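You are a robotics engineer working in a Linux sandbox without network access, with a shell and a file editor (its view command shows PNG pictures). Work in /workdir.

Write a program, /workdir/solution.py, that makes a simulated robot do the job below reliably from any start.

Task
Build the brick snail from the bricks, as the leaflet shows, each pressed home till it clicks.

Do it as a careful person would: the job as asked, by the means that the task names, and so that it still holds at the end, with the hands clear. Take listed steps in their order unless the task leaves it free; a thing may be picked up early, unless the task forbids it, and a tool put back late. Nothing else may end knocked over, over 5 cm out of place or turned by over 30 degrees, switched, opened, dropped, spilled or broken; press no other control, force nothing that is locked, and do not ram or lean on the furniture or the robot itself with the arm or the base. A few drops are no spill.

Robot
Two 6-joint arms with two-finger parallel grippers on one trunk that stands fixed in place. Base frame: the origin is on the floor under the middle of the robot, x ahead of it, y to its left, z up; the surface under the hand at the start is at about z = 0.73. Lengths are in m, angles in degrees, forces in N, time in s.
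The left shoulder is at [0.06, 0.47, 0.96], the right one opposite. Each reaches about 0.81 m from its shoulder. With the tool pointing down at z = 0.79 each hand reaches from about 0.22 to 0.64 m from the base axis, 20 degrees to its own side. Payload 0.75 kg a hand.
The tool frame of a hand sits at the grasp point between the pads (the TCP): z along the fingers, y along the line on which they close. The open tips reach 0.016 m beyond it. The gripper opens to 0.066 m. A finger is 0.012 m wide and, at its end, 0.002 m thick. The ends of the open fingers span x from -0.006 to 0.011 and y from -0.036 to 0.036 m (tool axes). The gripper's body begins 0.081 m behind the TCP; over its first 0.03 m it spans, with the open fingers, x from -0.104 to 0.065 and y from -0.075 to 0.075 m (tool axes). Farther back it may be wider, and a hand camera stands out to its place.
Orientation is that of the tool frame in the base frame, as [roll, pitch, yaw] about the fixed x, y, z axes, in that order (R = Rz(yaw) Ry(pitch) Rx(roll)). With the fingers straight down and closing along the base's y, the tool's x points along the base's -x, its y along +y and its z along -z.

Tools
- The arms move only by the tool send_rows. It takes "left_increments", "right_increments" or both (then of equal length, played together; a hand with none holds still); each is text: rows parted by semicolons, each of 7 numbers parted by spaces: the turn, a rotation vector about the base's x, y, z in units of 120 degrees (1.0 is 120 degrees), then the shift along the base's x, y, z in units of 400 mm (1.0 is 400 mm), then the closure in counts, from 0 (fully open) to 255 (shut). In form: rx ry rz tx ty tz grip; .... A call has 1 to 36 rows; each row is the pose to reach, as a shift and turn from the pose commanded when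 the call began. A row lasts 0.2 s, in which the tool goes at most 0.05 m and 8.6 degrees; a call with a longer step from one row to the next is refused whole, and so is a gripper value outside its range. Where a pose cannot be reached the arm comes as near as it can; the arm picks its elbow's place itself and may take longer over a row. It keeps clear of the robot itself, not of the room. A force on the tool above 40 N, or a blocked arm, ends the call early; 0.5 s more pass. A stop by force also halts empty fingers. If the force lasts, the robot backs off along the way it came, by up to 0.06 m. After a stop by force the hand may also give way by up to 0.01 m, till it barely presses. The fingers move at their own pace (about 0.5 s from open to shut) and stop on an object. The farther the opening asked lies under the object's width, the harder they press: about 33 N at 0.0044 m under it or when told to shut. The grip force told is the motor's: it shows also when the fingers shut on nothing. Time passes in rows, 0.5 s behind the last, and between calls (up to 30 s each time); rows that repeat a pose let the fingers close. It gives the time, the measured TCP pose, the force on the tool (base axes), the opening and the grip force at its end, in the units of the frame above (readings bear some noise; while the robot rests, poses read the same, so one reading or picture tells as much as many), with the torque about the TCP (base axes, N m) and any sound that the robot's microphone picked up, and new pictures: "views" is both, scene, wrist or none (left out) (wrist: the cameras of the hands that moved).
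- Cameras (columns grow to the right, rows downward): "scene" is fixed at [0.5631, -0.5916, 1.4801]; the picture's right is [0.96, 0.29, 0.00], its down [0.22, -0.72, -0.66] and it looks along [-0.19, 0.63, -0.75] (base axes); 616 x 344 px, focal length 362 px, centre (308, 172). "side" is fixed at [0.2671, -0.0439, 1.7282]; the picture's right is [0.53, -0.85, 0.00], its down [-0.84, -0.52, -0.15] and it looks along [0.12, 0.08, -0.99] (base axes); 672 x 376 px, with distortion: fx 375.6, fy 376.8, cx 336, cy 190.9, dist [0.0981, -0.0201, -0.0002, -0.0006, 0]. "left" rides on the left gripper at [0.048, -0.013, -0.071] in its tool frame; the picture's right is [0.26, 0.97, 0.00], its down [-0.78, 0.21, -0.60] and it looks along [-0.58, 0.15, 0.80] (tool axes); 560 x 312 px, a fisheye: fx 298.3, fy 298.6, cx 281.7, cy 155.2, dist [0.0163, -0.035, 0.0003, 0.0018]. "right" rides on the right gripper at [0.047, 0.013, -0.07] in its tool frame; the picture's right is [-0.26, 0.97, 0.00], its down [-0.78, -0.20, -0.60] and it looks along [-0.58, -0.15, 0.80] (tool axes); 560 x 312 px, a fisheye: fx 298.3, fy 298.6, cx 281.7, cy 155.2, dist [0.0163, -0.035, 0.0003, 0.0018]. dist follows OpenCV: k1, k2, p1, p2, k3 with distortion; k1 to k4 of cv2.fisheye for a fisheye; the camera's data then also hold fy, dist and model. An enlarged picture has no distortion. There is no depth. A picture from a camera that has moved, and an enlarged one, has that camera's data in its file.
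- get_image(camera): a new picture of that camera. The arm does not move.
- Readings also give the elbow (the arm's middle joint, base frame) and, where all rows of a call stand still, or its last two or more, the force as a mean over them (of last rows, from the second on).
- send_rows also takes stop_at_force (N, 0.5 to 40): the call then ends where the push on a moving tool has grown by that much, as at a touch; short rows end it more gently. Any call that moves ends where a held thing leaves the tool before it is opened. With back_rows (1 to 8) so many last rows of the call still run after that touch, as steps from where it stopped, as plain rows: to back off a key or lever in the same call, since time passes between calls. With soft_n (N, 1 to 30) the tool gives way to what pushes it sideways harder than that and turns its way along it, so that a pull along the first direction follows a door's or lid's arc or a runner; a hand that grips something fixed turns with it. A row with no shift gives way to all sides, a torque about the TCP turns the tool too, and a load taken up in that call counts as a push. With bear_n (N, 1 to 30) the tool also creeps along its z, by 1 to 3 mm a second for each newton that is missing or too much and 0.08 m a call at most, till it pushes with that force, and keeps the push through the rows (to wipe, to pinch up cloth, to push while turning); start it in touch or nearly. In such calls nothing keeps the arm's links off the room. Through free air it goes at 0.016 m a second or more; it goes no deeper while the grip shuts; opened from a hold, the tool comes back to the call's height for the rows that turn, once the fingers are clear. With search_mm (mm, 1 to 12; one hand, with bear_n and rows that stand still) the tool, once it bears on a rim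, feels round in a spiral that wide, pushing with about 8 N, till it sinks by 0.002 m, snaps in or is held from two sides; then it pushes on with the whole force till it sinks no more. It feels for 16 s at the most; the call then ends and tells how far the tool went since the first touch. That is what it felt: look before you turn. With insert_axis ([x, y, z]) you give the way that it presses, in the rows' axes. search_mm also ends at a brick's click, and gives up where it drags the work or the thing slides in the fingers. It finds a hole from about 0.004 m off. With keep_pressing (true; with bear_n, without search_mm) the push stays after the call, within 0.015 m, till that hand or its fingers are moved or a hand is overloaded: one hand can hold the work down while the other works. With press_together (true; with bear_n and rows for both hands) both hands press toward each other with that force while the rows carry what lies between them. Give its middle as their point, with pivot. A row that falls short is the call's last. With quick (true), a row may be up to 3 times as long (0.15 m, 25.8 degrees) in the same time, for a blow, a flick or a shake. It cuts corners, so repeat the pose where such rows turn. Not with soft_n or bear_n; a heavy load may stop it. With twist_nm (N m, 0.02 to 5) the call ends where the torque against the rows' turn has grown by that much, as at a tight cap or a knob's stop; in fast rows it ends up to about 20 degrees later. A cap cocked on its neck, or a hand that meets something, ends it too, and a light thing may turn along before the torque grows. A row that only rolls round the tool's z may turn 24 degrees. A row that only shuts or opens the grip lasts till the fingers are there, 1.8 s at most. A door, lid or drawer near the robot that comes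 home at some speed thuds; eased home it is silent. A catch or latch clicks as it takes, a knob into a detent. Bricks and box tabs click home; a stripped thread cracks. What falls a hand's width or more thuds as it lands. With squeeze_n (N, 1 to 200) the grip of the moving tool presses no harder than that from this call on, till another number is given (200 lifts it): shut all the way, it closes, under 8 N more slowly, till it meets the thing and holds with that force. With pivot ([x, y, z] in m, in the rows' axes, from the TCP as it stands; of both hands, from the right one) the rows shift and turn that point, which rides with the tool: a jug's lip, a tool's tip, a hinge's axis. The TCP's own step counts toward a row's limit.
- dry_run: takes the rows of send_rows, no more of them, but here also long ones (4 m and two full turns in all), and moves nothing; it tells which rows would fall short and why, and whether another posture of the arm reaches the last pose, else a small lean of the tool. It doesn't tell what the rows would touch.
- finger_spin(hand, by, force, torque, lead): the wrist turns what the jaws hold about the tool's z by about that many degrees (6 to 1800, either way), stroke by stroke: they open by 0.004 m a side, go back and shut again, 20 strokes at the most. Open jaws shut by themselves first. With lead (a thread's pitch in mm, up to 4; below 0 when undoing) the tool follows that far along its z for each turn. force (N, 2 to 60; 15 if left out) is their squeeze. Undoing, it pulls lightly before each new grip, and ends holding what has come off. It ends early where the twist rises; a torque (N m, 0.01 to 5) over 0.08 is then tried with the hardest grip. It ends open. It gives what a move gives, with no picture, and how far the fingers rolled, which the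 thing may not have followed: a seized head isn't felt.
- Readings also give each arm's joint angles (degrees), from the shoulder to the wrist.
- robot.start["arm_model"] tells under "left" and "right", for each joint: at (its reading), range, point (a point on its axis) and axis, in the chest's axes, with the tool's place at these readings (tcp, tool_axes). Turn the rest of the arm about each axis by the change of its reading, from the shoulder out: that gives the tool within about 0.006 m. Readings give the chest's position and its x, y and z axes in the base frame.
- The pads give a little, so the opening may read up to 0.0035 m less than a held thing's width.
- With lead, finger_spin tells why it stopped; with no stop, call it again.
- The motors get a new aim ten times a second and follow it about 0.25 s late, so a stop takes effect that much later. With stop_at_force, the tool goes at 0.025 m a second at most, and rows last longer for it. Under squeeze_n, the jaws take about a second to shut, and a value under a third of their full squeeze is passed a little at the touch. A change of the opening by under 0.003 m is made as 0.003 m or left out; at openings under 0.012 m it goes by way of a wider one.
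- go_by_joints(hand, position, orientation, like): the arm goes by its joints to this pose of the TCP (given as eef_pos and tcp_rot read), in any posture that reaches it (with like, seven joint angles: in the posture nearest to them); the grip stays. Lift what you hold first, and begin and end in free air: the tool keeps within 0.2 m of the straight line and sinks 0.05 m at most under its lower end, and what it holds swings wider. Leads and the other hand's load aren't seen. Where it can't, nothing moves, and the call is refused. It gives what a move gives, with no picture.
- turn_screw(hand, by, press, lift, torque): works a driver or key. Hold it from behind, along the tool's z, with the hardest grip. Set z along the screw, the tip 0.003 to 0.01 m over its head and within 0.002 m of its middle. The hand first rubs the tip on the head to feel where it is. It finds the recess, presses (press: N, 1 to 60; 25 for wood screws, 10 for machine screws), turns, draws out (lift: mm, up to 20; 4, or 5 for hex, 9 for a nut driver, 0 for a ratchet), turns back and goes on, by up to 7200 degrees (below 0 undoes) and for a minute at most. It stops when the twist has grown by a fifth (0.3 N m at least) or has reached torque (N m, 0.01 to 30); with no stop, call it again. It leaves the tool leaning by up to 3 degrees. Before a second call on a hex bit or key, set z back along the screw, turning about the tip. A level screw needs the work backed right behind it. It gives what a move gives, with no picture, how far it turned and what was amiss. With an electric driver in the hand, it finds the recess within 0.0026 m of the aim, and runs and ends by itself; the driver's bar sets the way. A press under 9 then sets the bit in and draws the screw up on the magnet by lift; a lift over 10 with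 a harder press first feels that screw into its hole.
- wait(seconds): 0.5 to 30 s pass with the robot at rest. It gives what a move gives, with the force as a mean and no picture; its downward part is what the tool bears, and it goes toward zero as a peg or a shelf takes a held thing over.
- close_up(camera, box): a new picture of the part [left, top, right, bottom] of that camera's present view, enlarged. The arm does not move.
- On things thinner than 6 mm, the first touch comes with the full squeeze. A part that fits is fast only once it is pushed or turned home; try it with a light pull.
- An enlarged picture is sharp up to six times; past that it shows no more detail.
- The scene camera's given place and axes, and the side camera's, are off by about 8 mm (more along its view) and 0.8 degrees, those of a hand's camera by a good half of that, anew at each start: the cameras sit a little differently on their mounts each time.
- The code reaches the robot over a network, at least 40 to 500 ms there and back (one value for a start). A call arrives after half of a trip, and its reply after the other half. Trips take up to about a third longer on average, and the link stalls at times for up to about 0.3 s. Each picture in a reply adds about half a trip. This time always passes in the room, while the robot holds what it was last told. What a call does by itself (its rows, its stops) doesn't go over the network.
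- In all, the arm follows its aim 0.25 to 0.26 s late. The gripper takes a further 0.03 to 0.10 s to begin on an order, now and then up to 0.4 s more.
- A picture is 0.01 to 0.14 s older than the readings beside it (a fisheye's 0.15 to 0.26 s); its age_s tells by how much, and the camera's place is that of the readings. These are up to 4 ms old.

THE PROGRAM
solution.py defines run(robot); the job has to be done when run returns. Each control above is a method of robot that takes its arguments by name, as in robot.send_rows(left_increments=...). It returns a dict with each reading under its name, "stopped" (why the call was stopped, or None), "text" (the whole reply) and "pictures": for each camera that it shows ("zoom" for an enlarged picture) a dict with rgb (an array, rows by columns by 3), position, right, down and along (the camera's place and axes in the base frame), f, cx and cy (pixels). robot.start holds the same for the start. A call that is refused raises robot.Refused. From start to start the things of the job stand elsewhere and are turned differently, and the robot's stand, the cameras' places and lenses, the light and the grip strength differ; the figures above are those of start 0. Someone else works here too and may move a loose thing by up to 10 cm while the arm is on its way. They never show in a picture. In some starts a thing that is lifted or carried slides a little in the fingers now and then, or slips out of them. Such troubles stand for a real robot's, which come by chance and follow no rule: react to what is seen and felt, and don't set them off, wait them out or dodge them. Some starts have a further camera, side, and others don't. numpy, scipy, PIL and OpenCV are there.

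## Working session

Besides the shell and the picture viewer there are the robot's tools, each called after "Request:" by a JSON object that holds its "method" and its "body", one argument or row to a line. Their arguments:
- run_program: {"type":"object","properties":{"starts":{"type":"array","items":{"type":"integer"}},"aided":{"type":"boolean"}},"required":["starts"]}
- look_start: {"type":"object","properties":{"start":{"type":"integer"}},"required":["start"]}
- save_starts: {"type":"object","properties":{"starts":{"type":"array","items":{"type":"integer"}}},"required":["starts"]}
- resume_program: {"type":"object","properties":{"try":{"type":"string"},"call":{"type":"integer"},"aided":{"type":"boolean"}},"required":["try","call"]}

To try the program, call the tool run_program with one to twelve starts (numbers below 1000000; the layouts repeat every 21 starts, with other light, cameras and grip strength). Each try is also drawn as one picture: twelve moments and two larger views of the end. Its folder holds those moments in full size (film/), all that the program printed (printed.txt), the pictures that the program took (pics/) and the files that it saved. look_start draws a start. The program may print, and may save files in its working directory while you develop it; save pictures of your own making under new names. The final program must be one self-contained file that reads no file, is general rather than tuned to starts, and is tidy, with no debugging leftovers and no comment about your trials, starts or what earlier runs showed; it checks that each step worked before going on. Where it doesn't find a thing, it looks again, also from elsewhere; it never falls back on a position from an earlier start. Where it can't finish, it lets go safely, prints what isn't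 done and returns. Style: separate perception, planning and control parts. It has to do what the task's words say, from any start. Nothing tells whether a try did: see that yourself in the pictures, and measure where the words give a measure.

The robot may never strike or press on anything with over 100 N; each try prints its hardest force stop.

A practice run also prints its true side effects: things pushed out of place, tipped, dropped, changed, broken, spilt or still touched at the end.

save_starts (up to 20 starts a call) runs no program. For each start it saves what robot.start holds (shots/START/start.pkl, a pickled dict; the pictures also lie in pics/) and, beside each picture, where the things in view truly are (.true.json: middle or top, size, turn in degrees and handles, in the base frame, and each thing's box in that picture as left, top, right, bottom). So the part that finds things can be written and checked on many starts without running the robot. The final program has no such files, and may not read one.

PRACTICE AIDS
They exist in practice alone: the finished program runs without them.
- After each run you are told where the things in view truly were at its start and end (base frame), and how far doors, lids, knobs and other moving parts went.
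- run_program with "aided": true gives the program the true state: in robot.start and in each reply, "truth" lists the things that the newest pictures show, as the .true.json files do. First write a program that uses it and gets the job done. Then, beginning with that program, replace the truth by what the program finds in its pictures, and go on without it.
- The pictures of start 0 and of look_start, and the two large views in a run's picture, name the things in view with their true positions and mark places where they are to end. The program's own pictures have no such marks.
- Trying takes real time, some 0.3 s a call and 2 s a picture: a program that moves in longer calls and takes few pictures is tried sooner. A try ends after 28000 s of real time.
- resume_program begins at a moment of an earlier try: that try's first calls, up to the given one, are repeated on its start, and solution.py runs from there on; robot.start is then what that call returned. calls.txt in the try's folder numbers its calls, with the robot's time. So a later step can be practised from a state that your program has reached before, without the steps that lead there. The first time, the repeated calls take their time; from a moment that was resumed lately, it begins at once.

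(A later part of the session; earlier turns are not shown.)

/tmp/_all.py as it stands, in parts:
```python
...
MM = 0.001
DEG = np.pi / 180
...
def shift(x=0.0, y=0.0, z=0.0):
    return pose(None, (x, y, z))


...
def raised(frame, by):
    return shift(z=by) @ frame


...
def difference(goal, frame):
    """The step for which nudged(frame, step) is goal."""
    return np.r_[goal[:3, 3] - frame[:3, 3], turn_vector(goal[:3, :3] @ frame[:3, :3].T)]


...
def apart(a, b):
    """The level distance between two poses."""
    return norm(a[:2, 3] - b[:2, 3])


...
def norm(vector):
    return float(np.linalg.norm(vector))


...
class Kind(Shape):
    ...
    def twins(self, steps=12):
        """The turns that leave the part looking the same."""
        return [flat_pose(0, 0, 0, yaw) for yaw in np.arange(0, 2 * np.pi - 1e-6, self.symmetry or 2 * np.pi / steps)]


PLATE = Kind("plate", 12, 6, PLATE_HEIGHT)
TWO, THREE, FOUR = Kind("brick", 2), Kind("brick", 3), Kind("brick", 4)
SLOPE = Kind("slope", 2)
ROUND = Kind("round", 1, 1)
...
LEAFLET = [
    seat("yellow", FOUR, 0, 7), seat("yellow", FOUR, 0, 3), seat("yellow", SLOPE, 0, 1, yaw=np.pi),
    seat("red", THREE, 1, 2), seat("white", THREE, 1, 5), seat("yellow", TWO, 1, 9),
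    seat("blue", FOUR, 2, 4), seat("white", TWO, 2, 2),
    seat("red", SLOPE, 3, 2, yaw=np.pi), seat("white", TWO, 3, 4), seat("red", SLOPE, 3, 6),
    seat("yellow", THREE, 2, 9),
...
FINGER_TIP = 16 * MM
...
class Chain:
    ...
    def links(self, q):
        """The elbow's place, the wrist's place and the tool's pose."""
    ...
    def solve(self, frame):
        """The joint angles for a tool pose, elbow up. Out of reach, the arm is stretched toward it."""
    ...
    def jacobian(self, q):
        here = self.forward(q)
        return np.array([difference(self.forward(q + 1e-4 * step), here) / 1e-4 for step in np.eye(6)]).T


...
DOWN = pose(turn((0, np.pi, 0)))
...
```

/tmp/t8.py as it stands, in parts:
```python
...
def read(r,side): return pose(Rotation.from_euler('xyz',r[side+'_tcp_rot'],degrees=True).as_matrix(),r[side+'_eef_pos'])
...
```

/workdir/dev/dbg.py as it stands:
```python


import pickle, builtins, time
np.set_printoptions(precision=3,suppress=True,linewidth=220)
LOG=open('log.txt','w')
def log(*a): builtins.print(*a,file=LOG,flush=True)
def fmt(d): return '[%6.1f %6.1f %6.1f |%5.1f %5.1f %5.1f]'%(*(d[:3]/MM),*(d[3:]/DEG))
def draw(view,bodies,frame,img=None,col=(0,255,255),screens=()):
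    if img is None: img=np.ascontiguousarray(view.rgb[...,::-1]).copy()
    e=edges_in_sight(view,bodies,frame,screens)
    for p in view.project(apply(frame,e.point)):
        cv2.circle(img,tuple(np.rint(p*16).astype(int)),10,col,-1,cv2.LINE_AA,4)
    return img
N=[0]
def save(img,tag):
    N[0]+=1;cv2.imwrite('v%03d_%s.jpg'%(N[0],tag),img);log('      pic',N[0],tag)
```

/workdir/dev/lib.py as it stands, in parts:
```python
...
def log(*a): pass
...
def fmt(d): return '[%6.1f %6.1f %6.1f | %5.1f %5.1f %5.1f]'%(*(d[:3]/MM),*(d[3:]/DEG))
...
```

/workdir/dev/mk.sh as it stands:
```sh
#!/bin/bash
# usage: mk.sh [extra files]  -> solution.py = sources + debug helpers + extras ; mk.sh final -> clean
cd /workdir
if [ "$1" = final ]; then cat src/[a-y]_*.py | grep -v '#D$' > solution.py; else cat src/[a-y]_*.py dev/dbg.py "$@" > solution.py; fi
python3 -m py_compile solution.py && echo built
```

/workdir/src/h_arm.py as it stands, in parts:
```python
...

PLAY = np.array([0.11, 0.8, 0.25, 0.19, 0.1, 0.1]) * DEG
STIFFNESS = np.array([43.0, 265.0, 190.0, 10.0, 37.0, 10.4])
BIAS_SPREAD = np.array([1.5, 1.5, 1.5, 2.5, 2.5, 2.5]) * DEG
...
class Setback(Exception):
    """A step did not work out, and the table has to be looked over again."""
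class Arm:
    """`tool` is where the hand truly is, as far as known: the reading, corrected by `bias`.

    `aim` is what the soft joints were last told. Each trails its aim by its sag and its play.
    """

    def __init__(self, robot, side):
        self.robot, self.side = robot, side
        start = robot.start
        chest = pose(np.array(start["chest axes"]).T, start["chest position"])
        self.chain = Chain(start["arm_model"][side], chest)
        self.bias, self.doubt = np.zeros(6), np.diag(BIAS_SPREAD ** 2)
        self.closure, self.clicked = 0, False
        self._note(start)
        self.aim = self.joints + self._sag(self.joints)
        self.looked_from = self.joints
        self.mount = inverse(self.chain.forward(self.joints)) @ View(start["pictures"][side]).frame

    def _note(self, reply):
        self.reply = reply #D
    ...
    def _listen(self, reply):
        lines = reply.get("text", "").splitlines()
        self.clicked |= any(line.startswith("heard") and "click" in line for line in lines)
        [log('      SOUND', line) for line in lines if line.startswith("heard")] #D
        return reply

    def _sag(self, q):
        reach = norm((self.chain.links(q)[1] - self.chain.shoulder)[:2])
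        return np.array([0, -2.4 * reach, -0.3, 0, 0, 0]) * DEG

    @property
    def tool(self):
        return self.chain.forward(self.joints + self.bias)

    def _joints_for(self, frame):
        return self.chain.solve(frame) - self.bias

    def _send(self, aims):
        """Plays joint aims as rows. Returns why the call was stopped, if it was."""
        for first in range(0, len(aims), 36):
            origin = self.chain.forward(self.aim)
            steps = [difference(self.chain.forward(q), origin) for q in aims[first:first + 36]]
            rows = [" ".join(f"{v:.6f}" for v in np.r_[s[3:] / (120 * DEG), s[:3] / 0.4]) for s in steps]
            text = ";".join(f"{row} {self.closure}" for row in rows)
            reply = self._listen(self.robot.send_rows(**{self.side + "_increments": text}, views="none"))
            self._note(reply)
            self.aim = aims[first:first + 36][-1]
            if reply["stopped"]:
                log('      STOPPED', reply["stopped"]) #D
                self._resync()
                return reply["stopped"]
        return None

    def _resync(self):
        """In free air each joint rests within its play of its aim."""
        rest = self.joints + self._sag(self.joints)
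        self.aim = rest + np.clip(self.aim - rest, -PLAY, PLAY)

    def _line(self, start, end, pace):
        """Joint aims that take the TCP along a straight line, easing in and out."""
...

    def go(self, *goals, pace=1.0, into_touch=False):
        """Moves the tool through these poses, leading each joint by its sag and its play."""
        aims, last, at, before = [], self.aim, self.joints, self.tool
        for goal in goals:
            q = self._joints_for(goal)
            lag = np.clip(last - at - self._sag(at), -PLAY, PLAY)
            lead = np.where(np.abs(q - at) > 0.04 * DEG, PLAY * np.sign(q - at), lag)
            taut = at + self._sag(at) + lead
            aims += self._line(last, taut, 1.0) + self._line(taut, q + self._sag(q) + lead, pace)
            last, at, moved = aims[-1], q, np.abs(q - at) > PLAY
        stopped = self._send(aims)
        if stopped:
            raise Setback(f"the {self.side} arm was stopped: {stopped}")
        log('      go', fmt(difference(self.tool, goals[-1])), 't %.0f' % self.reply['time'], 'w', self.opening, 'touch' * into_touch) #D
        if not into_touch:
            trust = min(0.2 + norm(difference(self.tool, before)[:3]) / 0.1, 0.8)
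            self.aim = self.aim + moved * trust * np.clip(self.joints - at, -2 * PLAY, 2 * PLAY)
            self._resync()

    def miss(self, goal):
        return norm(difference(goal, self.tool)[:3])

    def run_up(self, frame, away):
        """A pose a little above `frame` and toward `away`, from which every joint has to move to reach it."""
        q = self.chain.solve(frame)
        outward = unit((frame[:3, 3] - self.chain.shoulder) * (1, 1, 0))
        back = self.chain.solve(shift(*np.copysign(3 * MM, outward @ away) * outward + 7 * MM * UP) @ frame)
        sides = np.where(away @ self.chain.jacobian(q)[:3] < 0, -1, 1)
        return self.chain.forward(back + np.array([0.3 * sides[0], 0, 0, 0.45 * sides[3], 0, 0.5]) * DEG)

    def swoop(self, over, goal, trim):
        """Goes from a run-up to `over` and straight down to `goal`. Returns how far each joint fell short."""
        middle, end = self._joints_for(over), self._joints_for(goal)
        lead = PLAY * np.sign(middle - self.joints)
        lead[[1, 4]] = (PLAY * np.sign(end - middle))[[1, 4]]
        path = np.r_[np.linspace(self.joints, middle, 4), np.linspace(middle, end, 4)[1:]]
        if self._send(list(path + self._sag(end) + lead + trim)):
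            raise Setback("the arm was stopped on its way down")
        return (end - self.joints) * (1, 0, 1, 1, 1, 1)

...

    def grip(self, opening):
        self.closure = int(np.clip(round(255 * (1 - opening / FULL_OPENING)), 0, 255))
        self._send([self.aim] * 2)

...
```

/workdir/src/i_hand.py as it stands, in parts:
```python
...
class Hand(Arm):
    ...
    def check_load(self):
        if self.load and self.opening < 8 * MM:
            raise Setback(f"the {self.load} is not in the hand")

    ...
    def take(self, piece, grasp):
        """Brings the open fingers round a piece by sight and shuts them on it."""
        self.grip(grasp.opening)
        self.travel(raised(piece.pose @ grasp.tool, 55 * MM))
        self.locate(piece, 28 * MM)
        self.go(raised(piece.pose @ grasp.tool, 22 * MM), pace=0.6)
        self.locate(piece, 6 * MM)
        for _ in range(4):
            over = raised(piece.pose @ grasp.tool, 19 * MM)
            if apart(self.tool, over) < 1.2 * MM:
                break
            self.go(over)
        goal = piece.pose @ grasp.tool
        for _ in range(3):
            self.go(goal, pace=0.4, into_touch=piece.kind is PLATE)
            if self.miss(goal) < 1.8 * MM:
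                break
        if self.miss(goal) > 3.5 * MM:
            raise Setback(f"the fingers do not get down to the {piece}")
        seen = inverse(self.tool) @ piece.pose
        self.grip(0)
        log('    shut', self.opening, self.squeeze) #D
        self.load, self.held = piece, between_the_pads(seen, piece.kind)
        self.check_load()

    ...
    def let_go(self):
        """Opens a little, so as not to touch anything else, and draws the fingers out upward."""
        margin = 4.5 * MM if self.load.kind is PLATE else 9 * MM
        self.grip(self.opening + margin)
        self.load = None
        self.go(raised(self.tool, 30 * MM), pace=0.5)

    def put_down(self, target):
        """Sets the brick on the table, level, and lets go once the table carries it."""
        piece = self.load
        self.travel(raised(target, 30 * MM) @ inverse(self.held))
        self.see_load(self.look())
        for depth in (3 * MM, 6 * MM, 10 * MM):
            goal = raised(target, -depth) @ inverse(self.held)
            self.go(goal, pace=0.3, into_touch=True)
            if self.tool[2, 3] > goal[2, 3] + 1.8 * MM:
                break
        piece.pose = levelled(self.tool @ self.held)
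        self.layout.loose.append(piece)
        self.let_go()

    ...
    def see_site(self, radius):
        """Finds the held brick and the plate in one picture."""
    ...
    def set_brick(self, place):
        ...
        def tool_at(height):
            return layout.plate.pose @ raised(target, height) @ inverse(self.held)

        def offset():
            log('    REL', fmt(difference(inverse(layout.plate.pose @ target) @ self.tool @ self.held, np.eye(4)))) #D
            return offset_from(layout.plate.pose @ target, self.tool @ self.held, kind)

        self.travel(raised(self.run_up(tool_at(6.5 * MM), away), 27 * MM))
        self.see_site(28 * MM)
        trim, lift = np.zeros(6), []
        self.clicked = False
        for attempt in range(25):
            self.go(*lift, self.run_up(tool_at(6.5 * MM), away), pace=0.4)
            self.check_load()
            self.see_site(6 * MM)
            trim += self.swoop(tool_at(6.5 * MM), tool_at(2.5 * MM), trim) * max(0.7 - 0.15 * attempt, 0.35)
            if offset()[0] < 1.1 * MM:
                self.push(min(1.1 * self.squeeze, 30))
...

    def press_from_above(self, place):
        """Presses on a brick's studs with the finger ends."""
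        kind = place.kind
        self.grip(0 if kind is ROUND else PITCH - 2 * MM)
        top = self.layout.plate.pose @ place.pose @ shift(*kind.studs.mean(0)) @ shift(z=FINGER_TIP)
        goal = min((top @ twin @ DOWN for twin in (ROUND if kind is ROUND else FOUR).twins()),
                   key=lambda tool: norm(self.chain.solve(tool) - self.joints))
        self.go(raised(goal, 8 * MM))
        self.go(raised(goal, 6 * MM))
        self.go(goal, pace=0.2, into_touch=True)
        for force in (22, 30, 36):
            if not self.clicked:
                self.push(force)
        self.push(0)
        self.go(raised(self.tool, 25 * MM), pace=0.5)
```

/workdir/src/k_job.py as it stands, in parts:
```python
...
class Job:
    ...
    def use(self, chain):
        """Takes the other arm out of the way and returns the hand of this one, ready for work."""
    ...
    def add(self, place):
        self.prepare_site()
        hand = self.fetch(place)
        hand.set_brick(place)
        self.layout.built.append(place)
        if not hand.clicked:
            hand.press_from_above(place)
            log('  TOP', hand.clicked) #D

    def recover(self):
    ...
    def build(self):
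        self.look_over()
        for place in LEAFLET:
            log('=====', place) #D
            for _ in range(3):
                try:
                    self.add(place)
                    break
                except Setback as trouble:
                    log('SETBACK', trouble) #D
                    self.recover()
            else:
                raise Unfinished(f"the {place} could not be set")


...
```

```bash
cd /workdir && python3 - <<'E'
import re
p='src/h_arm.py';s=open(p).read()
s=s.replace('''PLAY = np.array([0.11, 0.8, 0.25, 0.19, 0.1, 0.1]) * DEG
''','')
s=s.replace('''    `aim` is what the soft joints were last told. Each trails its aim by its sag and its play.
''','''    `aim` is what the soft joints were last told. Each trails its aim by its sag and its play,
    and by a small rest, `trim`, that is learnt on the spot.
''')
s=s.replace('''        self.closure, self.clicked = 0, False
''','''        self.closure, self.sounds, self.trim = 0, "", np.zeros(6)
''')
s=s.replace('''        self.clicked |= any(line.startswith("heard") and "click" in line for line in lines)
''','''        self.sounds += "".join(line for line in lines if line.startswith("heard"))
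''')
s=s.replace('''    def _sag(self, q):
        reach = norm((self.chain.links(q)[1] - self.chain.shoulder)[:2])
        return np.array([0, -2.4 * reach, -0.3, 0, 0, 0]) * DEG
''','''    def _reach(self, q):
        return norm((self.chain.links(q)[1] - self.chain.shoulder)[:2])

    def _sag(self, q):
        return np.array([0, -0.05 - 2.75 * self._reach(q), -0.31, 0, 0, 0]) * DEG + self.trim

    def _play(self, q):
        return np.array([0.12, 0.15 + 1.4 * self._reach(q), 0.12 + 0.7 * self._reach(q), 0.1, 0.16, 0.1]) * DEG
''')
s=s.replace('''                self._resync()
                return reply["stopped"]
        return None

    def _resync(self):
        """In free air each joint rests within its play of its aim."""
        rest = self.joints + self._sag(self.joints)
        self.aim = rest + np.clip(self.aim - rest, -PLAY, PLAY)
''','''                self.aim = self.joints
                return reply["stopped"]
            [log('      TEXT', line) for line in reply['text'].splitlines() if ':' not in line[:24] and not line.startswith('heard')] #D
        return None
''')
a=s.index('    def go(self');b=s.index('    def miss(')
s=s[:a]+'''    def go(self, *goals, pace=1.0):
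        """Moves the tool through these poses, leading each joint by its sag and its play."""
        if apart(goals[-1], self.tool) > 0.05:
            self.trim = np.zeros(6)
        aims, last, at = [], self.aim, self.joints
        for goal in goals:
            q = self._joints_for(goal)
            lag = np.clip((last - at - self._sag(at)) / self._play(at), -1, 1)
            lead = np.where(np.abs(q - at) > 0.04 * DEG, np.sign(q - at), lag)
            taut = at + self._sag(at) + lead * self._play(at)
            aims += self._line(last, taut, 1.0) + self._line(taut, q + self._sag(q) + lead * self._play(q), pace)
            last, at = aims[-1], q
        stopped = self._send(aims)
        if stopped:
            raise Setback(f"the {self.side} arm was stopped: {stopped}")
        log('      go', fmt(difference(self.tool, goals[-1])), 't %.0f' % self.reply['time'], 'w', self.opening, self.reply[self.side + '_ft_force']) #D

    def settle(self, goal, tolerance, tries=3, pace=1.0):
        """Goes to a pose in free air and makes up for what the joints fall short. Returns the miss."""
        for _ in range(tries):
            self.go(goal, pace=pace)
            if self.miss(goal) < tolerance:
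                break
            self.trim = self.trim + 0.6 * np.clip(self._joints_for(goal) - self.joints, -0.6 * DEG, 0.6 * DEG)
        return self.miss(goal)

'''+s[b:]
a=s.index('    def swoop(');b=s.index('    def grip(')
s=s[:a]+'''    def swoop(self, over, goal, gain):
        """Goes from a run-up to `over` and straight down to `goal`, and learns from where it lands."""
        middle, end = self._joints_for(over), self._joints_for(goal)
        lead = np.sign(middle - self.joints)
        lead[[1, 4]] = np.sign(end - middle)[[1, 4]]
        path = np.r_[np.linspace(self.joints, middle, 4), np.linspace(middle, end, 4)[1:]]
        if self._send(list(path + self._sag(end) + lead * self._play(end))):
            raise Setback("the arm was stopped on its way down")
        self.trim = self.trim + gain * np.clip(end - self.joints, -0.6 * DEG, 0.6 * DEG) * (1, 0, 1, 1, 1, 1)

    def push(self, force):
        """Leans on what the tool touches, straight down, by loading each joint's spring in proportion."""
        torque = self.chain.jacobian(self.joints + self.bias)[2] * -force
        lead = self._play(self.joints) * np.clip(torque / 0.3, -1, 1)
        goal = self.joints + self._sag(self.joints) + torque / STIFFNESS + lead
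        count = 2 + int(np.abs(goal - self.aim).max() / (0.6 * DEG))
        self._send(list(np.linspace(self.aim, goal, count)[1:]) + [goal])
        log('      push', force, self.reply[self.side + '_ft_force'], 'xyz', self.tool[:3, 3] / MM, 'w', self.opening) #D

'''+s[b:]
open(p,'w').write(s)

p='src/i_hand.py';s=open(p).read()
s=s.replace('''        for _ in range(4):
            over = raised(piece.pose @ grasp.tool, 19 * MM)
            if apart(self.tool, over) < 1.2 * MM:
                break
            self.go(over)
        goal = piece.pose @ grasp.tool
        for _ in range(3):
            self.go(goal, pace=0.4, into_touch=piece.kind is PLATE)
            if self.miss(goal) < 1.8 * MM:
                break
        if self.miss(goal) > 3.5 * MM:
''','''        goal = piece.pose @ grasp.tool
        self.settle(raised(goal, 17 * MM), 1.5 * MM)
        if self.settle(goal, 1.8 * MM, pace=0.4) > 3.5 * MM:
''')
s=s.replace(', into_touch=True','')
a=s.index('        trim, lift = np.zeros(6), []');b=s.index('    def press_from_above')
s=s[:a]+'''        lift = []
        self.sounds = ""
        for attempt in range(25):
            self.go(*lift, self.run_up(tool_at(6.5 * MM), away), pace=0.4)
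            self.check_load()
            self.see_site(6 * MM)
            self.swoop(tool_at(6.5 * MM), tool_at(2.5 * MM), max(0.7 - 0.15 * attempt, 0.35))
            if offset()[0] < 1.1 * MM:
                for force in np.arange(2, 12.1, 2) if kind is ROUND else np.arange(6, min(1.1 * self.squeeze, 30) + 1, 3):
                    if not self.sounds:
                        self.push(force)
                self.see_site(5 * MM)
                sideways, height = offset()
                self.push(0)
                if "click" in self.sounds:
                    log('  SET', place, 'attempts', attempt + 1, 'force', force) #D
                    self.let_go()
                    return
            lift = [raised(self.tool, 6 * MM)]
        raise Setback(f"the {self.load} does not find its studs")

'''+s[b:]
s=s.replace('if not self.clicked:','if "click" not in self.sounds:')
open(p,'w').write(s)
p='src/k_job.py';s=open(p).read()
s=s.replace('''        if not hand.clicked:
            hand.press_from_above(place)
            log('  TOP', hand.clicked) #D
''','')
s=s.replace('''            log('=====', place) #D
''','''            log('=====', place); checkpoint(self) #D
''')
open(p,'w').write(s)
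E
cat >> dev/dbg.py <<'E'
def checkpoint(job):
    r=job.robot;state=dict(builder=job.chains.index(job.builder) if job.builder else None,
        hands=[{k:v for k,v in h.__dict__.items() if k in('bias','doubt','closure','trim','aim','looked_from','mount','has_bearings')} for h in job.hands],
        plate=job.layout.plate.pose,loose=[(p.colour,KINDS_.index(p.kind),p.pose) for p in job.layout.loose],built=[LEAFLET.index(b) for b in job.layout.built])
    t=max(h.reply['time'] for h in job.hands);pickle.dump(state,open('ck_%06.1f.pkl'%t,'wb'));log('  checkpoint',t)
KINDS_=[TWO,THREE,FOUR,SLOPE,ROUND,PLATE]
def restore(job,path):
    state=pickle.load(open(path,'rb'))
    for h,d in zip(job.hands,state['hands']): h.__dict__.update(d)
    job.builder=None if state['builder'] is None else job.chains[state['builder']]
    return state
E
cat > dev/e_round.py <<'E'
LEAFLET[:]=[LEAFLET[k] for k in (0,5,11,12,13)]
def run(robot):
    job=Job(robot)
    job.build()
    hand=job.use(job.builder);place=LEAFLET[-1];hand.sounds=''
    hand.grip(0)
    top = job.layout.plate.pose @ place.pose @ shift(*ROUND.studs.mean(0)) @ shift(z=FINGER_TIP)
    goal = min((top @ twin @ DOWN for twin in ROUND.twins()),key=lambda tool: norm(hand.chain.solve(tool) - hand.joints))
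    hand.settle(raised(goal,6*MM),1*MM);hand.go(goal,pace=.2)
    for f in range(2,33,2):
        hand.push(f)
        if hand.sounds: break
    hand.push(0)
E
dev/mk.sh dev/aid.py dev/e_round.py; sed -i 's/^exec(open(.\/workdir\/dev\/lib.py.).read());exec/exec(open("\/workdir\/dev\/lib.py").read());exec/' dev/simplan.py; timeout 500 python3 dev/simplan.py 8 9 12 13 3 4 5 6
```

```text
built
8 R [   0.0    0.0    0.0 |   0.0   0.0   0.0] (0.1) (0.2) (0.1) L0.0/1.2 (0.0) (0.1) R1.0/1.1 (0.0) (0.2) (0.0) (0.1) R1.6/1.3 (0.0) (0.1) L1.6/1.8 (0.0) (0.2) L0.5/1.4 (0.0) 6s
9 L [ -75.0   90.0    0.0 |   0.0   0.0  15.0] L0.0/1.3 plate184 (0.1) R0.7/3.1 (0.3) (0.0) R0.2/2.5 (0.1) R0.1/3.1 (0.2) (0.0) R0.2/3.5 (0.3) (0.0) R0.1/1.8 (0.1) R0.3/2.5 (0.0) L0.4/0.8 (0.0) (1.0) (0.0) L0.2/0.7 (0.0) 10s
12 L [   0.0    0.0    0.0 |   0.0   0.0   0.0] (0.1) R0.1/1.4 (0.1) R0.2/1.1 (0.1) (0.0) R0.7/2.2 (0.0) (0.0) R0.3/1.6 (0.1) L1.3/1.0 (0.0) (0.0) R0.1/1.6 (0.0) R0.2/1.9 (0.1) (0.1) (0.0) L0.2/0.7 (0.0) 10s
13 R [   0.0    0.0    0.0 |   0.0   0.0   0.0] (0.1) (0.7) (0.0) L3.9/2.2 (0.1) (0.1) L0.2/1.3 (0.1) (0.1) (0.0) (0.0) (0.1) L1.0/1.6 (0.1) L0.2/1.0 (0.0) L0.2/1.6 (0.0) L0.0/0.9 (0.0) 5s
3 L [ -45.0   45.0    0.0 |   0.0   0.0 -15.0] L0.1/1.0 plate226 (0.5) (0.7) R0.1/1.6 (0.0) (0.0) R0.0/1.4 (0.1) L0.4/1.3 (0.0) R0.1/1.3 (0.1) (0.1) (0.1) R0.0/1.1 (0.0) R0.1/2.0 (0.1) (0.0) (0.0) (0.0) 9s
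4 L [   0.0    0.0    0.0 |   0.0   0.0   0.0] (0.1) R1.6/4.0 (0.2) R1.6/2.4 (0.1) (0.0) R1.5/3.6 (0.2) (0.2) R1.6/4.5 (0.2) L1.6/1.4 (0.0) (0.5) R1.5/2.9 (0.0) L0.6/0.8 (0.0) R2.4/1.9 (0.2) L0.6/1.3 (0.0) R0.0/3.4 (0.0) 12s
5 R [ -30.0  -45.0    0.0 |   0.0   0.0   0.0] plate348 FAIL-yellow 2x4 brick NONE FAIL-yellow 2x4 brick NONE (0.1) L0.4/2.7 (0.1) (0.1) L0.0/1.2 (0.0) (0.0) (0.1) (0.1) L0.7/1.7 (0.0) L0.1/1.5 (0.1) L0.2/1.6 (0.0) L0.0/0.8 (0.0) L0.2/1.1 (0.0) 9s
6 R [   0.0  -30.0    0.0 |   0.0   0.0   0.0] plate380 (0.2) L0.5/2.4 (0.1) R0.3/0.9 (0.0) L0.1/1.5 (0.0) (0.2) L0.1/1.7 (0.1) (0.0) (0.0) (0.1) L0.1/1.2 (0.0) L0.0/1.4 (0.1) L0.2/2.4 (0.1) (0.0) L0.0/1.8 (0.0) 7s
```

Request:
{"method": "run_program", "body": {
  "starts": [3,12,13],
  "aided": true
}}

```text
start 3: the program crashed; ended at 690 s after 467 calls; force stops 0; side effects: none; picture: runs/019_start3/film.png
truly, at the start (base frame, m): green base plate middle [0.522, 0.095, 0.735], turned -103.0 degrees; yellow two-by-two sloped brick middle [0.446, -0.209, 0.742], turned 150.0 degrees; yellow two-by-four brick middle [0.305, 0.237, 0.742], turned -2.0 degrees; yellow two-by-four brick middle [0.288, -0.066, 0.742], turned -57.0 degrees; red two-by-three brick middle [0.312, 0.176, 0.742], turned -71.0 degrees; white two-by-three brick middle [0.261, -0.212, 0.742], turned 31.0 degrees; yellow two-by-two brick middle [0.612, 0.256, 0.742], turned -157.0 degrees; white two-by-two brick middle [0.443, 0.289, 0.742], turned 110.0 degrees; blue two-by-four brick middle [0.364, -0.168, 0.742], turned -161.0 degrees; red two-by-two sloped brick middle [0.507, -0.285, 0.742], turned 68.0 degrees; white two-by-two brick middle [0.404, -0.066, 0.742], turned -26.0 degrees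; red two-by-two sloped brick middle [0.309, 0.293, 0.742], turned -166.0 degrees; yellow two-by-three brick middle [0.4, 0.073, 0.742], turned -169.0 degrees; black round brick middle [0.361, 0.01, 0.742], turned -18.0 degrees; black round brick middle [0.26, 0.317, 0.742], turned 56.0 degrees; sticker middle [0.431, 0.475, 0.805], turned -90.0 degrees
truly, at the end (base frame, m): green base plate middle [0.471, 0.063, 0.735], turned -108.0 degrees; yellow two-by-two sloped brick middle [0.446, -0.209, 0.742], turned 150.0 degrees; yellow two-by-four brick middle [0.486, 0.109, 0.748], turned -108.0 degrees; yellow two-by-four brick middle [0.288, -0.066, 0.742], turned -57.0 degrees; red two-by-three brick middle [0.312, 0.176, 0.742], turned -71.0 degrees; white two-by-three brick middle [0.261, -0.212, 0.742], turned 31.0 degrees; yellow two-by-two brick middle [0.492, 0.127, 0.771], turned 72.0 degrees; white two-by-two brick middle [0.443, 0.289, 0.742], turned 110.0 degrees; blue two-by-four brick middle [0.364, -0.168, 0.742], turned -161.0 degrees; red two-by-two sloped brick middle [0.507, -0.285, 0.742], turned 68.0 degrees; white two-by-two brick middle [0.404, -0.066, 0.742], turned -26.0 degrees; red two-by-two sloped brick middle [0.309, 0.293, 0.742], turned -166.0 degrees; yellow two-by-three brick middle [0.505, 0.199, 0.742], turned -115.0 degrees; black round brick middle [0.351, 0.028, 0.742], turned -30.0 degrees; black round brick middle [0.273, 0.235, 0.742], turned 49.0 degrees; gift box right front ear middle [0.277, 0.67, 0.731], turned to -0.0 degrees (shut 90.0, open 0.0)
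truly, parts that move: gift box right front ear turns from 90 (shut) to 0 (open) degrees: -0 at the start, -0 to -0 on the way, -0 at the end
Traceback (most recent call last):
  File "solution.py", line 1435, in run
    job.build()
    ~~~~~~~~~^^
  File "solution.py", line 1365, in build
    raise Unfinished(f"the {place} could not be set")
<run_path>.Unfinished: the black round could not be set

start 12: the program ran to its end; ended at 318 s after 245 calls; force stops 1, the hardest at 44 N; side effects: none; picture: runs/019_start12/film.png
truly, at the start (base frame, m): green base plate middle [0.401, 0.106, 0.735], turned -69.0 degrees; yellow two-by-two sloped brick middle [0.336, -0.122, 0.742], turned 124.0 degrees; yellow two-by-four brick middle [0.363, 0.335, 0.742], turned 91.0 degrees; yellow two-by-four brick middle [0.324, -0.196, 0.742], turned -109.0 degrees; red two-by-three brick middle [0.264, 0.286, 0.742], turned -26.0 degrees; white two-by-three brick middle [0.647, -0.234, 0.742], turned -59.0 degrees; yellow two-by-two brick middle [0.281, 0.355, 0.742], turned -135.0 degrees; white two-by-two brick middle [0.543, 0.056, 0.742], turned 102.0 degrees; blue two-by-four brick middle [0.513, -0.14, 0.742], turned 126.0 degrees; red two-by-two sloped brick middle [0.531, -0.237, 0.742], turned -58.0 degrees; white two-by-two brick middle [0.27, -0.273, 0.742], turned -70.0 degrees; red two-by-two sloped brick middle [0.276, 0.12, 0.742], turned -75.0 degrees; yellow two-by-three brick middle [0.511, 0.27, 0.742], turned 22.0 degrees; black round brick middle [0.575, 0.186, 0.742], turned 137.0 degrees; black round brick middle [0.426, 0.322, 0.742], turned 4.0 degrees; sticker middle [0.431, 0.475, 0.805], turned -90.0 degrees
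truly, at the end (base frame, m): green base plate middle [0.415, 0.104, 0.735], turned -68.0 degrees; yellow two-by-two sloped brick middle [0.336, -0.122, 0.742], turned 124.0 degrees; yellow two-by-four brick middle [0.397, 0.148, 0.748], turned 112.0 degrees; yellow two-by-four brick middle [0.324, -0.196, 0.742], turned -109.0 degrees; red two-by-three brick middle [0.264, 0.286, 0.742], turned -26.0 degrees; white two-by-three brick middle [0.647, -0.234, 0.742], turned -59.0 degrees; yellow two-by-two brick middle [0.391, 0.163, 0.767], turned -158.0 degrees; white two-by-two brick middle [0.543, 0.056, 0.742], turned 102.0 degrees; blue two-by-four brick middle [0.513, -0.14, 0.742], turned 126.0 degrees; red two-by-two sloped brick middle [0.531, -0.237, 0.742], turned -58.0 degrees; white two-by-two brick middle [0.27, -0.273, 0.742], turned -70.0 degrees; red two-by-two sloped brick middle [0.276, 0.12, 0.742], turned -75.0 degrees; yellow two-by-three brick middle [0.389, 0.17, 0.787], turned -68.0 degrees; black round brick middle [0.273, 0.167, 0.738], turned 103.0 degrees; black round brick middle [0.393, 0.186, 0.808], turned 67.0 degrees; sticker middle [0.431, 0.475, 0.805], turned -90.0 degrees
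truly, parts that move: gift box right front ear turns from 90 (shut) to 0 (open) degrees: -0 at the start, -0 to -0 on the way, -0 at the end

start 13: the program crashed; ended at 134 s after 85 calls; force stops 0; side effects: none; picture: runs/019_start13/film.png
truly, at the start (base frame, m): green base plate middle [0.399, -0.145, 0.735], turned -93.0 degrees; yellow two-by-two sloped brick middle [0.264, -0.388, 0.742], turned -143.0 degrees; yellow two-by-four brick middle [0.274, -0.081, 0.742], turned 0.0 degrees; yellow two-by-four brick middle [0.539, -0.142, 0.742], turned 9.0 degrees; red two-by-three brick middle [0.56, 0.038, 0.742], turned 8.0 degrees; white two-by-three brick middle [0.281, -0.311, 0.742], turned 68.0 degrees; yellow two-by-two brick middle [0.403, 0.11, 0.742], turned 152.0 degrees; white two-by-two brick middle [0.291, 0.021, 0.742], turned -76.0 degrees; blue two-by-four brick middle [0.468, -0.311, 0.742], turned 155.0 degrees; red two-by-two sloped brick middle [0.307, -0.21, 0.742], turned -134.0 degrees; white two-by-two brick middle [0.324, -0.434, 0.742], turned -74.0 degrees; red two-by-two sloped brick middle [0.38, 0.247, 0.742], turned -12.0 degrees; yellow two-by-three brick middle [0.432, 0.005, 0.742], turned 28.0 degrees; black round brick middle [0.55, 0.13, 0.742], turned 123.0 degrees; black round brick middle [0.307, 0.11, 0.742], turned 18.0 degrees; sticker middle [0.431, 0.325, 0.805], turned -90.0 degrees
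truly, at the end (base frame, m): green base plate middle [0.402, -0.143, 0.735], turned -93.0 degrees; yellow two-by-two sloped brick middle [0.264, -0.388, 0.742], turned -143.0 degrees; yellow two-by-four brick middle [0.399, -0.191, 0.748], turned 87.0 degrees; yellow two-by-four brick middle [0.539, -0.142, 0.742], turned 9.0 degrees; red two-by-three brick middle [0.56, 0.038, 0.742], turned 8.0 degrees; white two-by-three brick middle [0.281, -0.311, 0.742], turned 68.0 degrees; yellow two-by-two brick middle [0.441, 0.187, 0.742], turned 159.0 degrees; white two-by-two brick middle [0.291, 0.021, 0.742], turned -76.0 degrees; blue two-by-four brick middle [0.468, -0.311, 0.742], turned 155.0 degrees; red two-by-two sloped brick middle [0.307, -0.21, 0.742], turned -134.0 degrees; white two-by-two brick middle [0.324, -0.434, 0.742], turned -74.0 degrees; red two-by-two sloped brick middle [0.38, 0.247, 0.742], turned -12.0 degrees; yellow two-by-three brick middle [0.432, 0.005, 0.742], turned 28.0 degrees; black round brick middle [0.55, 0.13, 0.742], turned 123.0 degrees; black round brick middle [0.307, 0.11, 0.742], turned 18.0 degrees; gift box front wall middle [0.276, 0.63, 0.731], turned to 0.0 degrees (shut 90.0, open 0.0)
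truly, parts that move: gift box front wall turns from 90 (shut) to 0 (open) degrees: 0 at the start, 0 to 0 on the way, 0 at the end
Traceback (most recent call last):
  File "solution.py", line 1435, in run
    job.build()
    ~~~~~~~~~^^
  File "solution.py", line 1365, in build
    raise Unfinished(f"the {place} could not be set")
<run_path>.Unfinished: the yellow 2x2 brick could not be set
```

```bash
cd /workdir; grep -v "      go\|pic \|sight\|held" runs/019_start12/log.txt | cut -c1-170 | head -150
```

```text
      TEXT left joints allow a turn about the tool's z of: [180.0, -160.0]
      TEXT left joints allow a turn about the tool's z of: [170.0, -170.0]
      TEXT right joints allow a turn about the tool's z of: [160.0, -180.0]
      TEXT right joints allow a turn about the tool's z of: [170.0, -170.0]
===== yellow 2x4 brick
  checkpoint 11.6
SITE [0.06 0.47 0.96] [   0.0    0.0    0.0 |  0.0   0.0   0.0]
      TEXT left joints allow a turn about the tool's z of: [180.0, -160.0]
      TEXT left joints allow a turn about the tool's z of: [170.0, -170.0]
  mount 0.3309690815080702
PICK yellow 2x4 brick [0.363 0.335] 0.14 0.0476
      TEXT left joints allow a turn about the tool's z of: [170.0, -170.0]
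      TEXT left joints allow a turn about the tool's z of: [110.0, -230.0]
      TEXT left joints allow a turn about the tool's z of: [110.0, -230.0]
      TEXT left joints allow a turn about the tool's z of: [110.0, -230.0]
      TEXT left joints allow a turn about the tool's z of: [110.0, -230.0]
      TEXT left joints allow a turn about the tool's z of: [110.0, -230.0]
      TEXT left joints allow a turn about the tool's z of: [110.0, -230.0]
      TEXT left joints allow a turn about the tool's z of: [110.0, -230.0]
    shut 0.0307 20.6
      TEXT left joints allow a turn about the tool's z of: [110.0, -230.0]
      TEXT left joints allow a turn about the tool's z of: [150.0, -190.0]
      TEXT left joints allow a turn about the tool's z of: [150.0, -190.0]
      TEXT left joints allow a turn about the tool's z of: [150.0, -190.0]
    REL [  -3.7   -2.7    4.4 | -0.3   0.1  -0.0]
      TEXT left joints allow a turn about the tool's z of: [150.0, -190.0]
      TEXT left joints allow a turn about the tool's z of: [150.0, -190.0]
    REL [  -0.7    0.2    3.5 | -0.4   0.0   0.1]
      TEXT left joints allow a turn about the tool's z of: [150.0, -190.0]
      push 6.0 [-0.9, 0.3, 14.4] xyz [384.878 146.416 767.41 ] w 0.0307
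      TEXT left joints allow a turn about the tool's z of: [150.0, -190.0]
      push 9.0 [-0.8, 1.4, 18.3] xyz [384.879 146.416 767.211] w 0.0307
      TEXT left joints allow a turn about the tool's z of: [150.0, -190.0]
      push 12.0 [1.6, -1.5, 21.3] xyz [384.984 146.411 767.115] w 0.0307
      SOUND heard: click
      TEXT left joints allow a turn about the tool's z of: [150.0, -190.0]
      push 15.0 [0.0, 0.9, 20.6] xyz [384.6   147.018 764.32 ] w 0.0307
    REL [  -0.0   -0.0    0.1 | -0.3   0.3  -0.0]
      TEXT left joints allow a turn about the tool's z of: [150.0, -190.0]
      push 0 [-3.5, 2.4, 1.5] xyz [384.299 146.973 764.026] w 0.0307
  SET yellow 2x4 brick attempts 2 force 21.0
      TEXT left joints allow a turn about the tool's z of: [150.0, -190.0]
      TEXT left joints allow a turn about the tool's z of: [150.0, -190.0]
===== yellow 2x2 brick
  checkpoint 51.1
PICK yellow 2x2 brick [0.28  0.351] 0.04 0.0476
      TEXT left joints allow a turn about the tool's z of: [150.0, -190.0]
      TEXT left joints allow a turn about the tool's z of: [160.0, -190.0]
      TEXT left joints allow a turn about the tool's z of: [160.0, -190.0]
      TEXT left joints allow a turn about the tool's z of: [160.0, -190.0]
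      TEXT left joints allow a turn about the tool's z of: [160.0, -190.0]
      TEXT left joints allow a turn about the tool's z of: [160.0, -190.0]
      TEXT left joints allow a turn about the tool's z of: [160.0, -190.0]
      TEXT left joints allow a turn about the tool's z of: [160.0, -190.0]
    shut 0.0307 21.2
      TEXT left joints allow a turn about the tool's z of: [160.0, -190.0]
      TEXT left joints allow a turn about the tool's z of: [150.0, -190.0]
      TEXT left joints allow a turn about the tool's z of: [150.0, -190.0]
      TEXT left joints allow a turn about the tool's z of: [150.0, -190.0]
    REL [  -1.6    2.8    4.6 | -0.2   0.4   0.1]
      TEXT left joints allow a turn about the tool's z of: [150.0, -190.0]
      TEXT left joints allow a turn about the tool's z of: [150.0, -190.0]
    REL [  -2.3    2.4    4.6 |  0.4   0.4  -0.4]
      TEXT left joints allow a turn about the tool's z of: [150.0, -190.0]
      TEXT left joints allow a turn about the tool's z of: [150.0, -190.0]
    REL [  -0.6    1.9    3.2 |  0.1   0.1   0.1]
      TEXT left joints allow a turn about the tool's z of: [150.0, -190.0]
SETBACK the plate is not where it was seen
      TEXT left joints allow a turn about the tool's z of: [150.0, -190.0]
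      TEXT left joints allow a turn about the tool's z of: [170.0, -170.0]
      TEXT left joints allow a turn about the tool's z of: [170.0, -170.0]
      TEXT left joints allow a turn about the tool's z of: [170.0, -170.0]
      TEXT left joints allow a turn about the tool's z of: [170.0, -170.0]
      TEXT left joints allow a turn about the tool's z of: [190.0, -160.0]
      TEXT left joints allow a turn about the tool's z of: [170.0, -170.0]
TRUTH [('green base plate', [0.396, 0.121, 0.735], 0), ('yellow two-by-two sloped brick', [0.336, -0.122, 0.742], 0), ('yellow two-by-four brick', [0.377, 0.165, 0.748], 
      TEXT left joints allow a turn about the tool's z of: [190.0, -160.0]
PICK yellow 2x2 brick [0.336 0.33 ] 0.01 0.0476
      TEXT left joints allow a turn about the tool's z of: [190.0, -160.0]
      TEXT left joints allow a turn about the tool's z of: [170.0, -170.0]
      TEXT left joints allow a turn about the tool's z of: [170.0, -170.0]
      TEXT left joints allow a turn about the tool's z of: [170.0, -170.0]
      TEXT left joints allow a turn about the tool's z of: [170.0, -170.0]
      TEXT left joints allow a turn about the tool's z of: [170.0, -170.0]
      TEXT left joints allow a turn about the tool's z of: [170.0, -170.0]
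      TEXT left joints allow a turn about the tool's z of: [170.0, -170.0]
    shut 0.0307 20.4
      TEXT left joints allow a turn about the tool's z of: [170.0, -170.0]
      TEXT left joints allow a turn about the tool's z of: [150.0, -190.0]
      TEXT left joints allow a turn about the tool's z of: [150.0, -190.0]
      TEXT left joints allow a turn about the tool's z of: [150.0, -190.0]
    REL [  -1.0    2.9    4.6 |  0.0   0.4  -0.1]
      TEXT left joints allow a turn about the tool's z of: [150.0, -190.0]
      TEXT left joints allow a turn about the tool's z of: [150.0, -190.0]
    REL [  -1.7    0.7    5.0 |  0.4   0.1   0.3]
      TEXT left joints allow a turn about the tool's z of: [150.0, -190.0]
      TEXT left joints allow a turn about the tool's z of: [150.0, -190.0]
    REL [  -1.5    1.2    4.5 |  0.2   0.3   0.1]
      TEXT left joints allow a turn about the tool's z of: [150.0, -190.0]
      TEXT left joints allow a turn about the tool's z of: [150.0, -190.0]
    REL [   0.3    1.7    2.8 |  0.0   0.0  -0.0]
      TEXT left joints allow a turn about the tool's z of: [150.0, -190.0]
      TEXT left joints allow a turn about the tool's z of: [150.0, -190.0]
    REL [   0.8    0.1   -0.2 |  0.0  -0.3   0.0]
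      TEXT left joints allow a turn about the tool's z of: [150.0, -190.0]
      push 6.0 [3.7, -2.6, 10.5] xyz [372.93  177.699 782.087] w 0.0307
      TEXT left joints allow a turn about the tool's z of: [150.0, -190.0]
      push 9.0 [0.5, -0.3, 15.5] xyz [372.511 178.207 780.47 ] w 0.0307
      TEXT left joints allow a turn about the tool's z of: [150.0, -190.0]
      push 12.0 [0.5, 0.3, 19.5] xyz [372.323 178.518 779.881] w 0.0307
      SOUND heard: click
      TEXT left joints allow a turn about the tool's z of: [150.0, -190.0]
      push 15.0 [4.3, -4.3, 25.3] xyz [371.943 178.937 779.3  ] w 0.0307
    REL [   0.1   -0.0   -0.0 |  0.4  -0.1   0.0]
      TEXT left joints allow a turn about the tool's z of: [150.0, -190.0]
      push 0 [2.2, -0.5, 5.4] xyz [368.018 182.886 782.857] w 0.0307
  SET yellow 2x2 brick attempts 5 force 24.0
      TEXT left joints allow a turn about the tool's z of: [150.0, -190.0]
      TEXT left joints allow a turn about the tool's z of: [150.0, -190.0]
===== yellow 2x3 brick
  checkpoint 144.2
PICK yellow 2x3 brick [0.511 0.27 ] 0.10 0.0476
      TEXT left joints allow a turn about the tool's z of: [150.0, -190.0]
      TEXT left joints allow a turn about the tool's z of: [220.0, -120.0]
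      TEXT left joints allow a turn about the tool's z of: [220.0, -120.0]
      TEXT left joints allow a turn about the tool's z of: [220.0, -120.0]
      TEXT left joints allow a turn about the tool's z of: [220.0, -120.0]
      TEXT left joints allow a turn about the tool's z of: [220.0, -120.0]
      TEXT left joints allow a turn about the tool's z of: [220.0, -120.0]
      TEXT left joints allow a turn about the tool's z of: [220.0, -120.0]
    shut 0.0307 21.1
      TEXT left joints allow a turn about the tool's z of: [220.0, -120.0]
      TEXT left joints allow a turn about the tool's z of: [150.0, -190.0]
      TEXT left joints allow a turn about the tool's z of: [150.0, -190.0]
      TEXT left joints allow a turn about the tool's z of: [150.0, -190.0]
    REL [   3.0    1.4    5.1 |  0.5  -0.2  -0.2]
      TEXT left joints allow a turn about the tool's z of: [150.0, -190.0]
      TEXT left joints allow a turn about the tool's z of: [150.0, -190.0]
    REL [   0.8    2.2    4.9 |  0.1   0.0   0.2]
      TEXT left joints allow a turn about the tool's z of: [150.0, -190.0]
      TEXT left joints allow a turn about the tool's z of: [150.0, -190.0]
    REL [   0.6    0.3    3.4 |  0.1  -0.2   0.2]
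      SOUND heard: click
      TEXT left joints allow a turn about the tool's z of: [150.0, -190.0]
      push 6.0 [2.9, -4.1, 11.5] xyz [366.439 188.36  803.022] w 0.0307
    REL [  -0.1   -0.2    0.6 |  0.3  -0.2   0.1]
      TEXT left joints allow a turn about the tool's z of: [150.0, -190.0]
      push 0 [1.7, -2.4, 4.1] xyz [366.521 187.926 802.576] w 0.0307
  SET yellow 2x3 brick attempts 3 force 21.0
      TEXT left joints allow a turn about the tool's z of: [150.0, -190.0]
```

```bash
cd /workdir && sed -i "s/and not line.startswith('heard')\] #D/and not line.startswith('heard') and 'joints allow' not in line] #D/" src/h_arm.py
cat > dev/lg.sh <<'E'
#!/bin/bash
# lg.sh run_folder [from-pattern] : compact log
grep -v "joints allow\|TRUTH\|checkpoint" /workdir/runs/$1/log.txt | sed 's/  */ /g' | cut -c1-${W:-150}
E
chmod +x dev/lg.sh; dev/lg.sh 019_start12 | awk '/===== black/{f=1} f' | grep -v "^ go\|pic \|sight\|held" | head -120
```

```text
===== black round
PICK black round [0.426 0.322] 0.01 0.0316
 shut 0.0146 20.6
 REL [ 0.5 -2.2 3.3 | 0.1 0.4 0.1]
 REL [ -1.1 -3.6 2.7 | -0.5 0.1 0.1]
 REL [ 0.1 0.1 3.3 | 0.3 -0.2 0.0]
 push 2.0 [-0.5, 1.4, 11.9] xyz [366.15 206.661 825.001] w 0.0146
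 push 4.0 [0.0, 1.0, 16.4] xyz [366.145 206.757 825.002] w 0.0146
 push 6.0 [-1.1, 1.5, 19.2] xyz [366.058 206.964 824.798] w 0.0146
 push 8.0 [2.5, -2.8, 19.8] xyz [365.963 207.081 824.787] w 0.0146
 push 10.0 [2.0, -1.5, 21.2] xyz [365.965 207.181 824.587] w 0.0146
 push 12.0 [2.4, -1.6, 22.6] xyz [366.085 207.101 823.582] w 0.0146
 REL [ 0.7 2.4 2.8 | -1.1 1.0 0.5]
 SOUND heard: pop
 push 0 [-1.9, 1.0, 4.2] xyz [365.519 207.619 823.543] w 0.0146
 REL [ 0.2 0.3 3.2 | 0.1 -0.2 -0.1]
 REL [ 0.5 2.2 3.1 | 0.3 -0.1 0.1]
 push 0 [-1.8, 1.1, 3.3] xyz [366.985 205.722 823.659] w 0.0146
 SOUND heard: click
 REL [ 0.0 -1.1 3.1 | -0.4 -0.1 -0.1]
 REL [ 0.2 0.7 2.9 | -0.3 -0.2 0.1]
 SOUND heard: pop
 push 0 [0.8, -1.1, 1.9] xyz [369.178 203.361 823.458] w 0.0146
 SET black round attempts 5 force 12.0
===== black round
RELAY black round [0.575 0.186] left 0.16 0.0316 lean [-0.168 -0.045]
 shut 0.0146 21.4
 to [0.53 0.225]
PICK black round [0.531 0.224] 0.01 0.0316
 shut 0.0146 20.8
 SOUND heard: click
 REL [ -2.6 2.0 3.9 | 0.3 0.1 0.2]
 REL [ -0.5 0.8 3.5 | 0.1 0.0 -0.1]
 REL [ 1.6 -1.2 3.4 | -0.1 0.1 -0.1]
 push 0 [-2.0, 2.4, 3.9] xyz [358.077 195.768 826.837] w 0.0146
 SET black round attempts 2 force 12.0
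 push 2 [0.7, -1.1, 2.9] xyz [358.82 199.275 829.087] w 0.0
 push 4 [1.1, -0.6, 1.7] xyz [356.461 201.157 823.441] w 0.0
 push 6 [1.1, -0.2, 2.0] xyz [353.316 204.032 816.501] w 0.0
 push 8 [-0.8, 0.2, 1.4] xyz [348.791 208.503 807.174] w 0.0
 push 10 [0.6, -0.5, 1.5] xyz [344.569 212.465 797.267] w 0.0
 push 12 [-1.2, 0.8, 8.6] xyz [341.76 215.114 787.372] w 0.0
 push 14 [-3.8, 3.7, 22.9] xyz [342.465 215.141 787.054] w 0.0
 push 16 [-4.2, 3.6, 27.1] xyz [343.474 214.662 786.938] w 0.0
 push 18 [-3.2, 4.2, 29.7] xyz [343.884 214.474 786.729] w 0.0
 push 20 [-4.3, 3.6, 34.9] xyz [344.298 214.09 786.419] w 0.0
 push 22 [-2.9, 4.1, 36.8] xyz [344.603 213.901 786.213] w 0.0
 STOPPED stopped in row 2 (left hand): the force on the tool passed its limit at 44 N (the readings are from after the stop); the commanded pose is no
 push 24 [1.6, -1.6, 0.7] xyz [344.721 213.809 785.706] w 0.0
 push 26 [2.2, -1.3, 2.0] xyz [337.232 222.025 773.461] w 0.0
 push 28 [0.9, -0.2, 1.2] xyz [329.65 230.23 761.623] w 0.0
 push 30 [0.8, 0.6, 5.5] xyz [322.787 237.447 750.572] w 0.0
 push 32 [0.7, -1.6, 30.9] xyz [323.114 237.218 750.23 ] w 0.0
 push 0 [-0.1, -0.3, -4.0] xyz [324.297 237.17 752.379] w 0.0
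```

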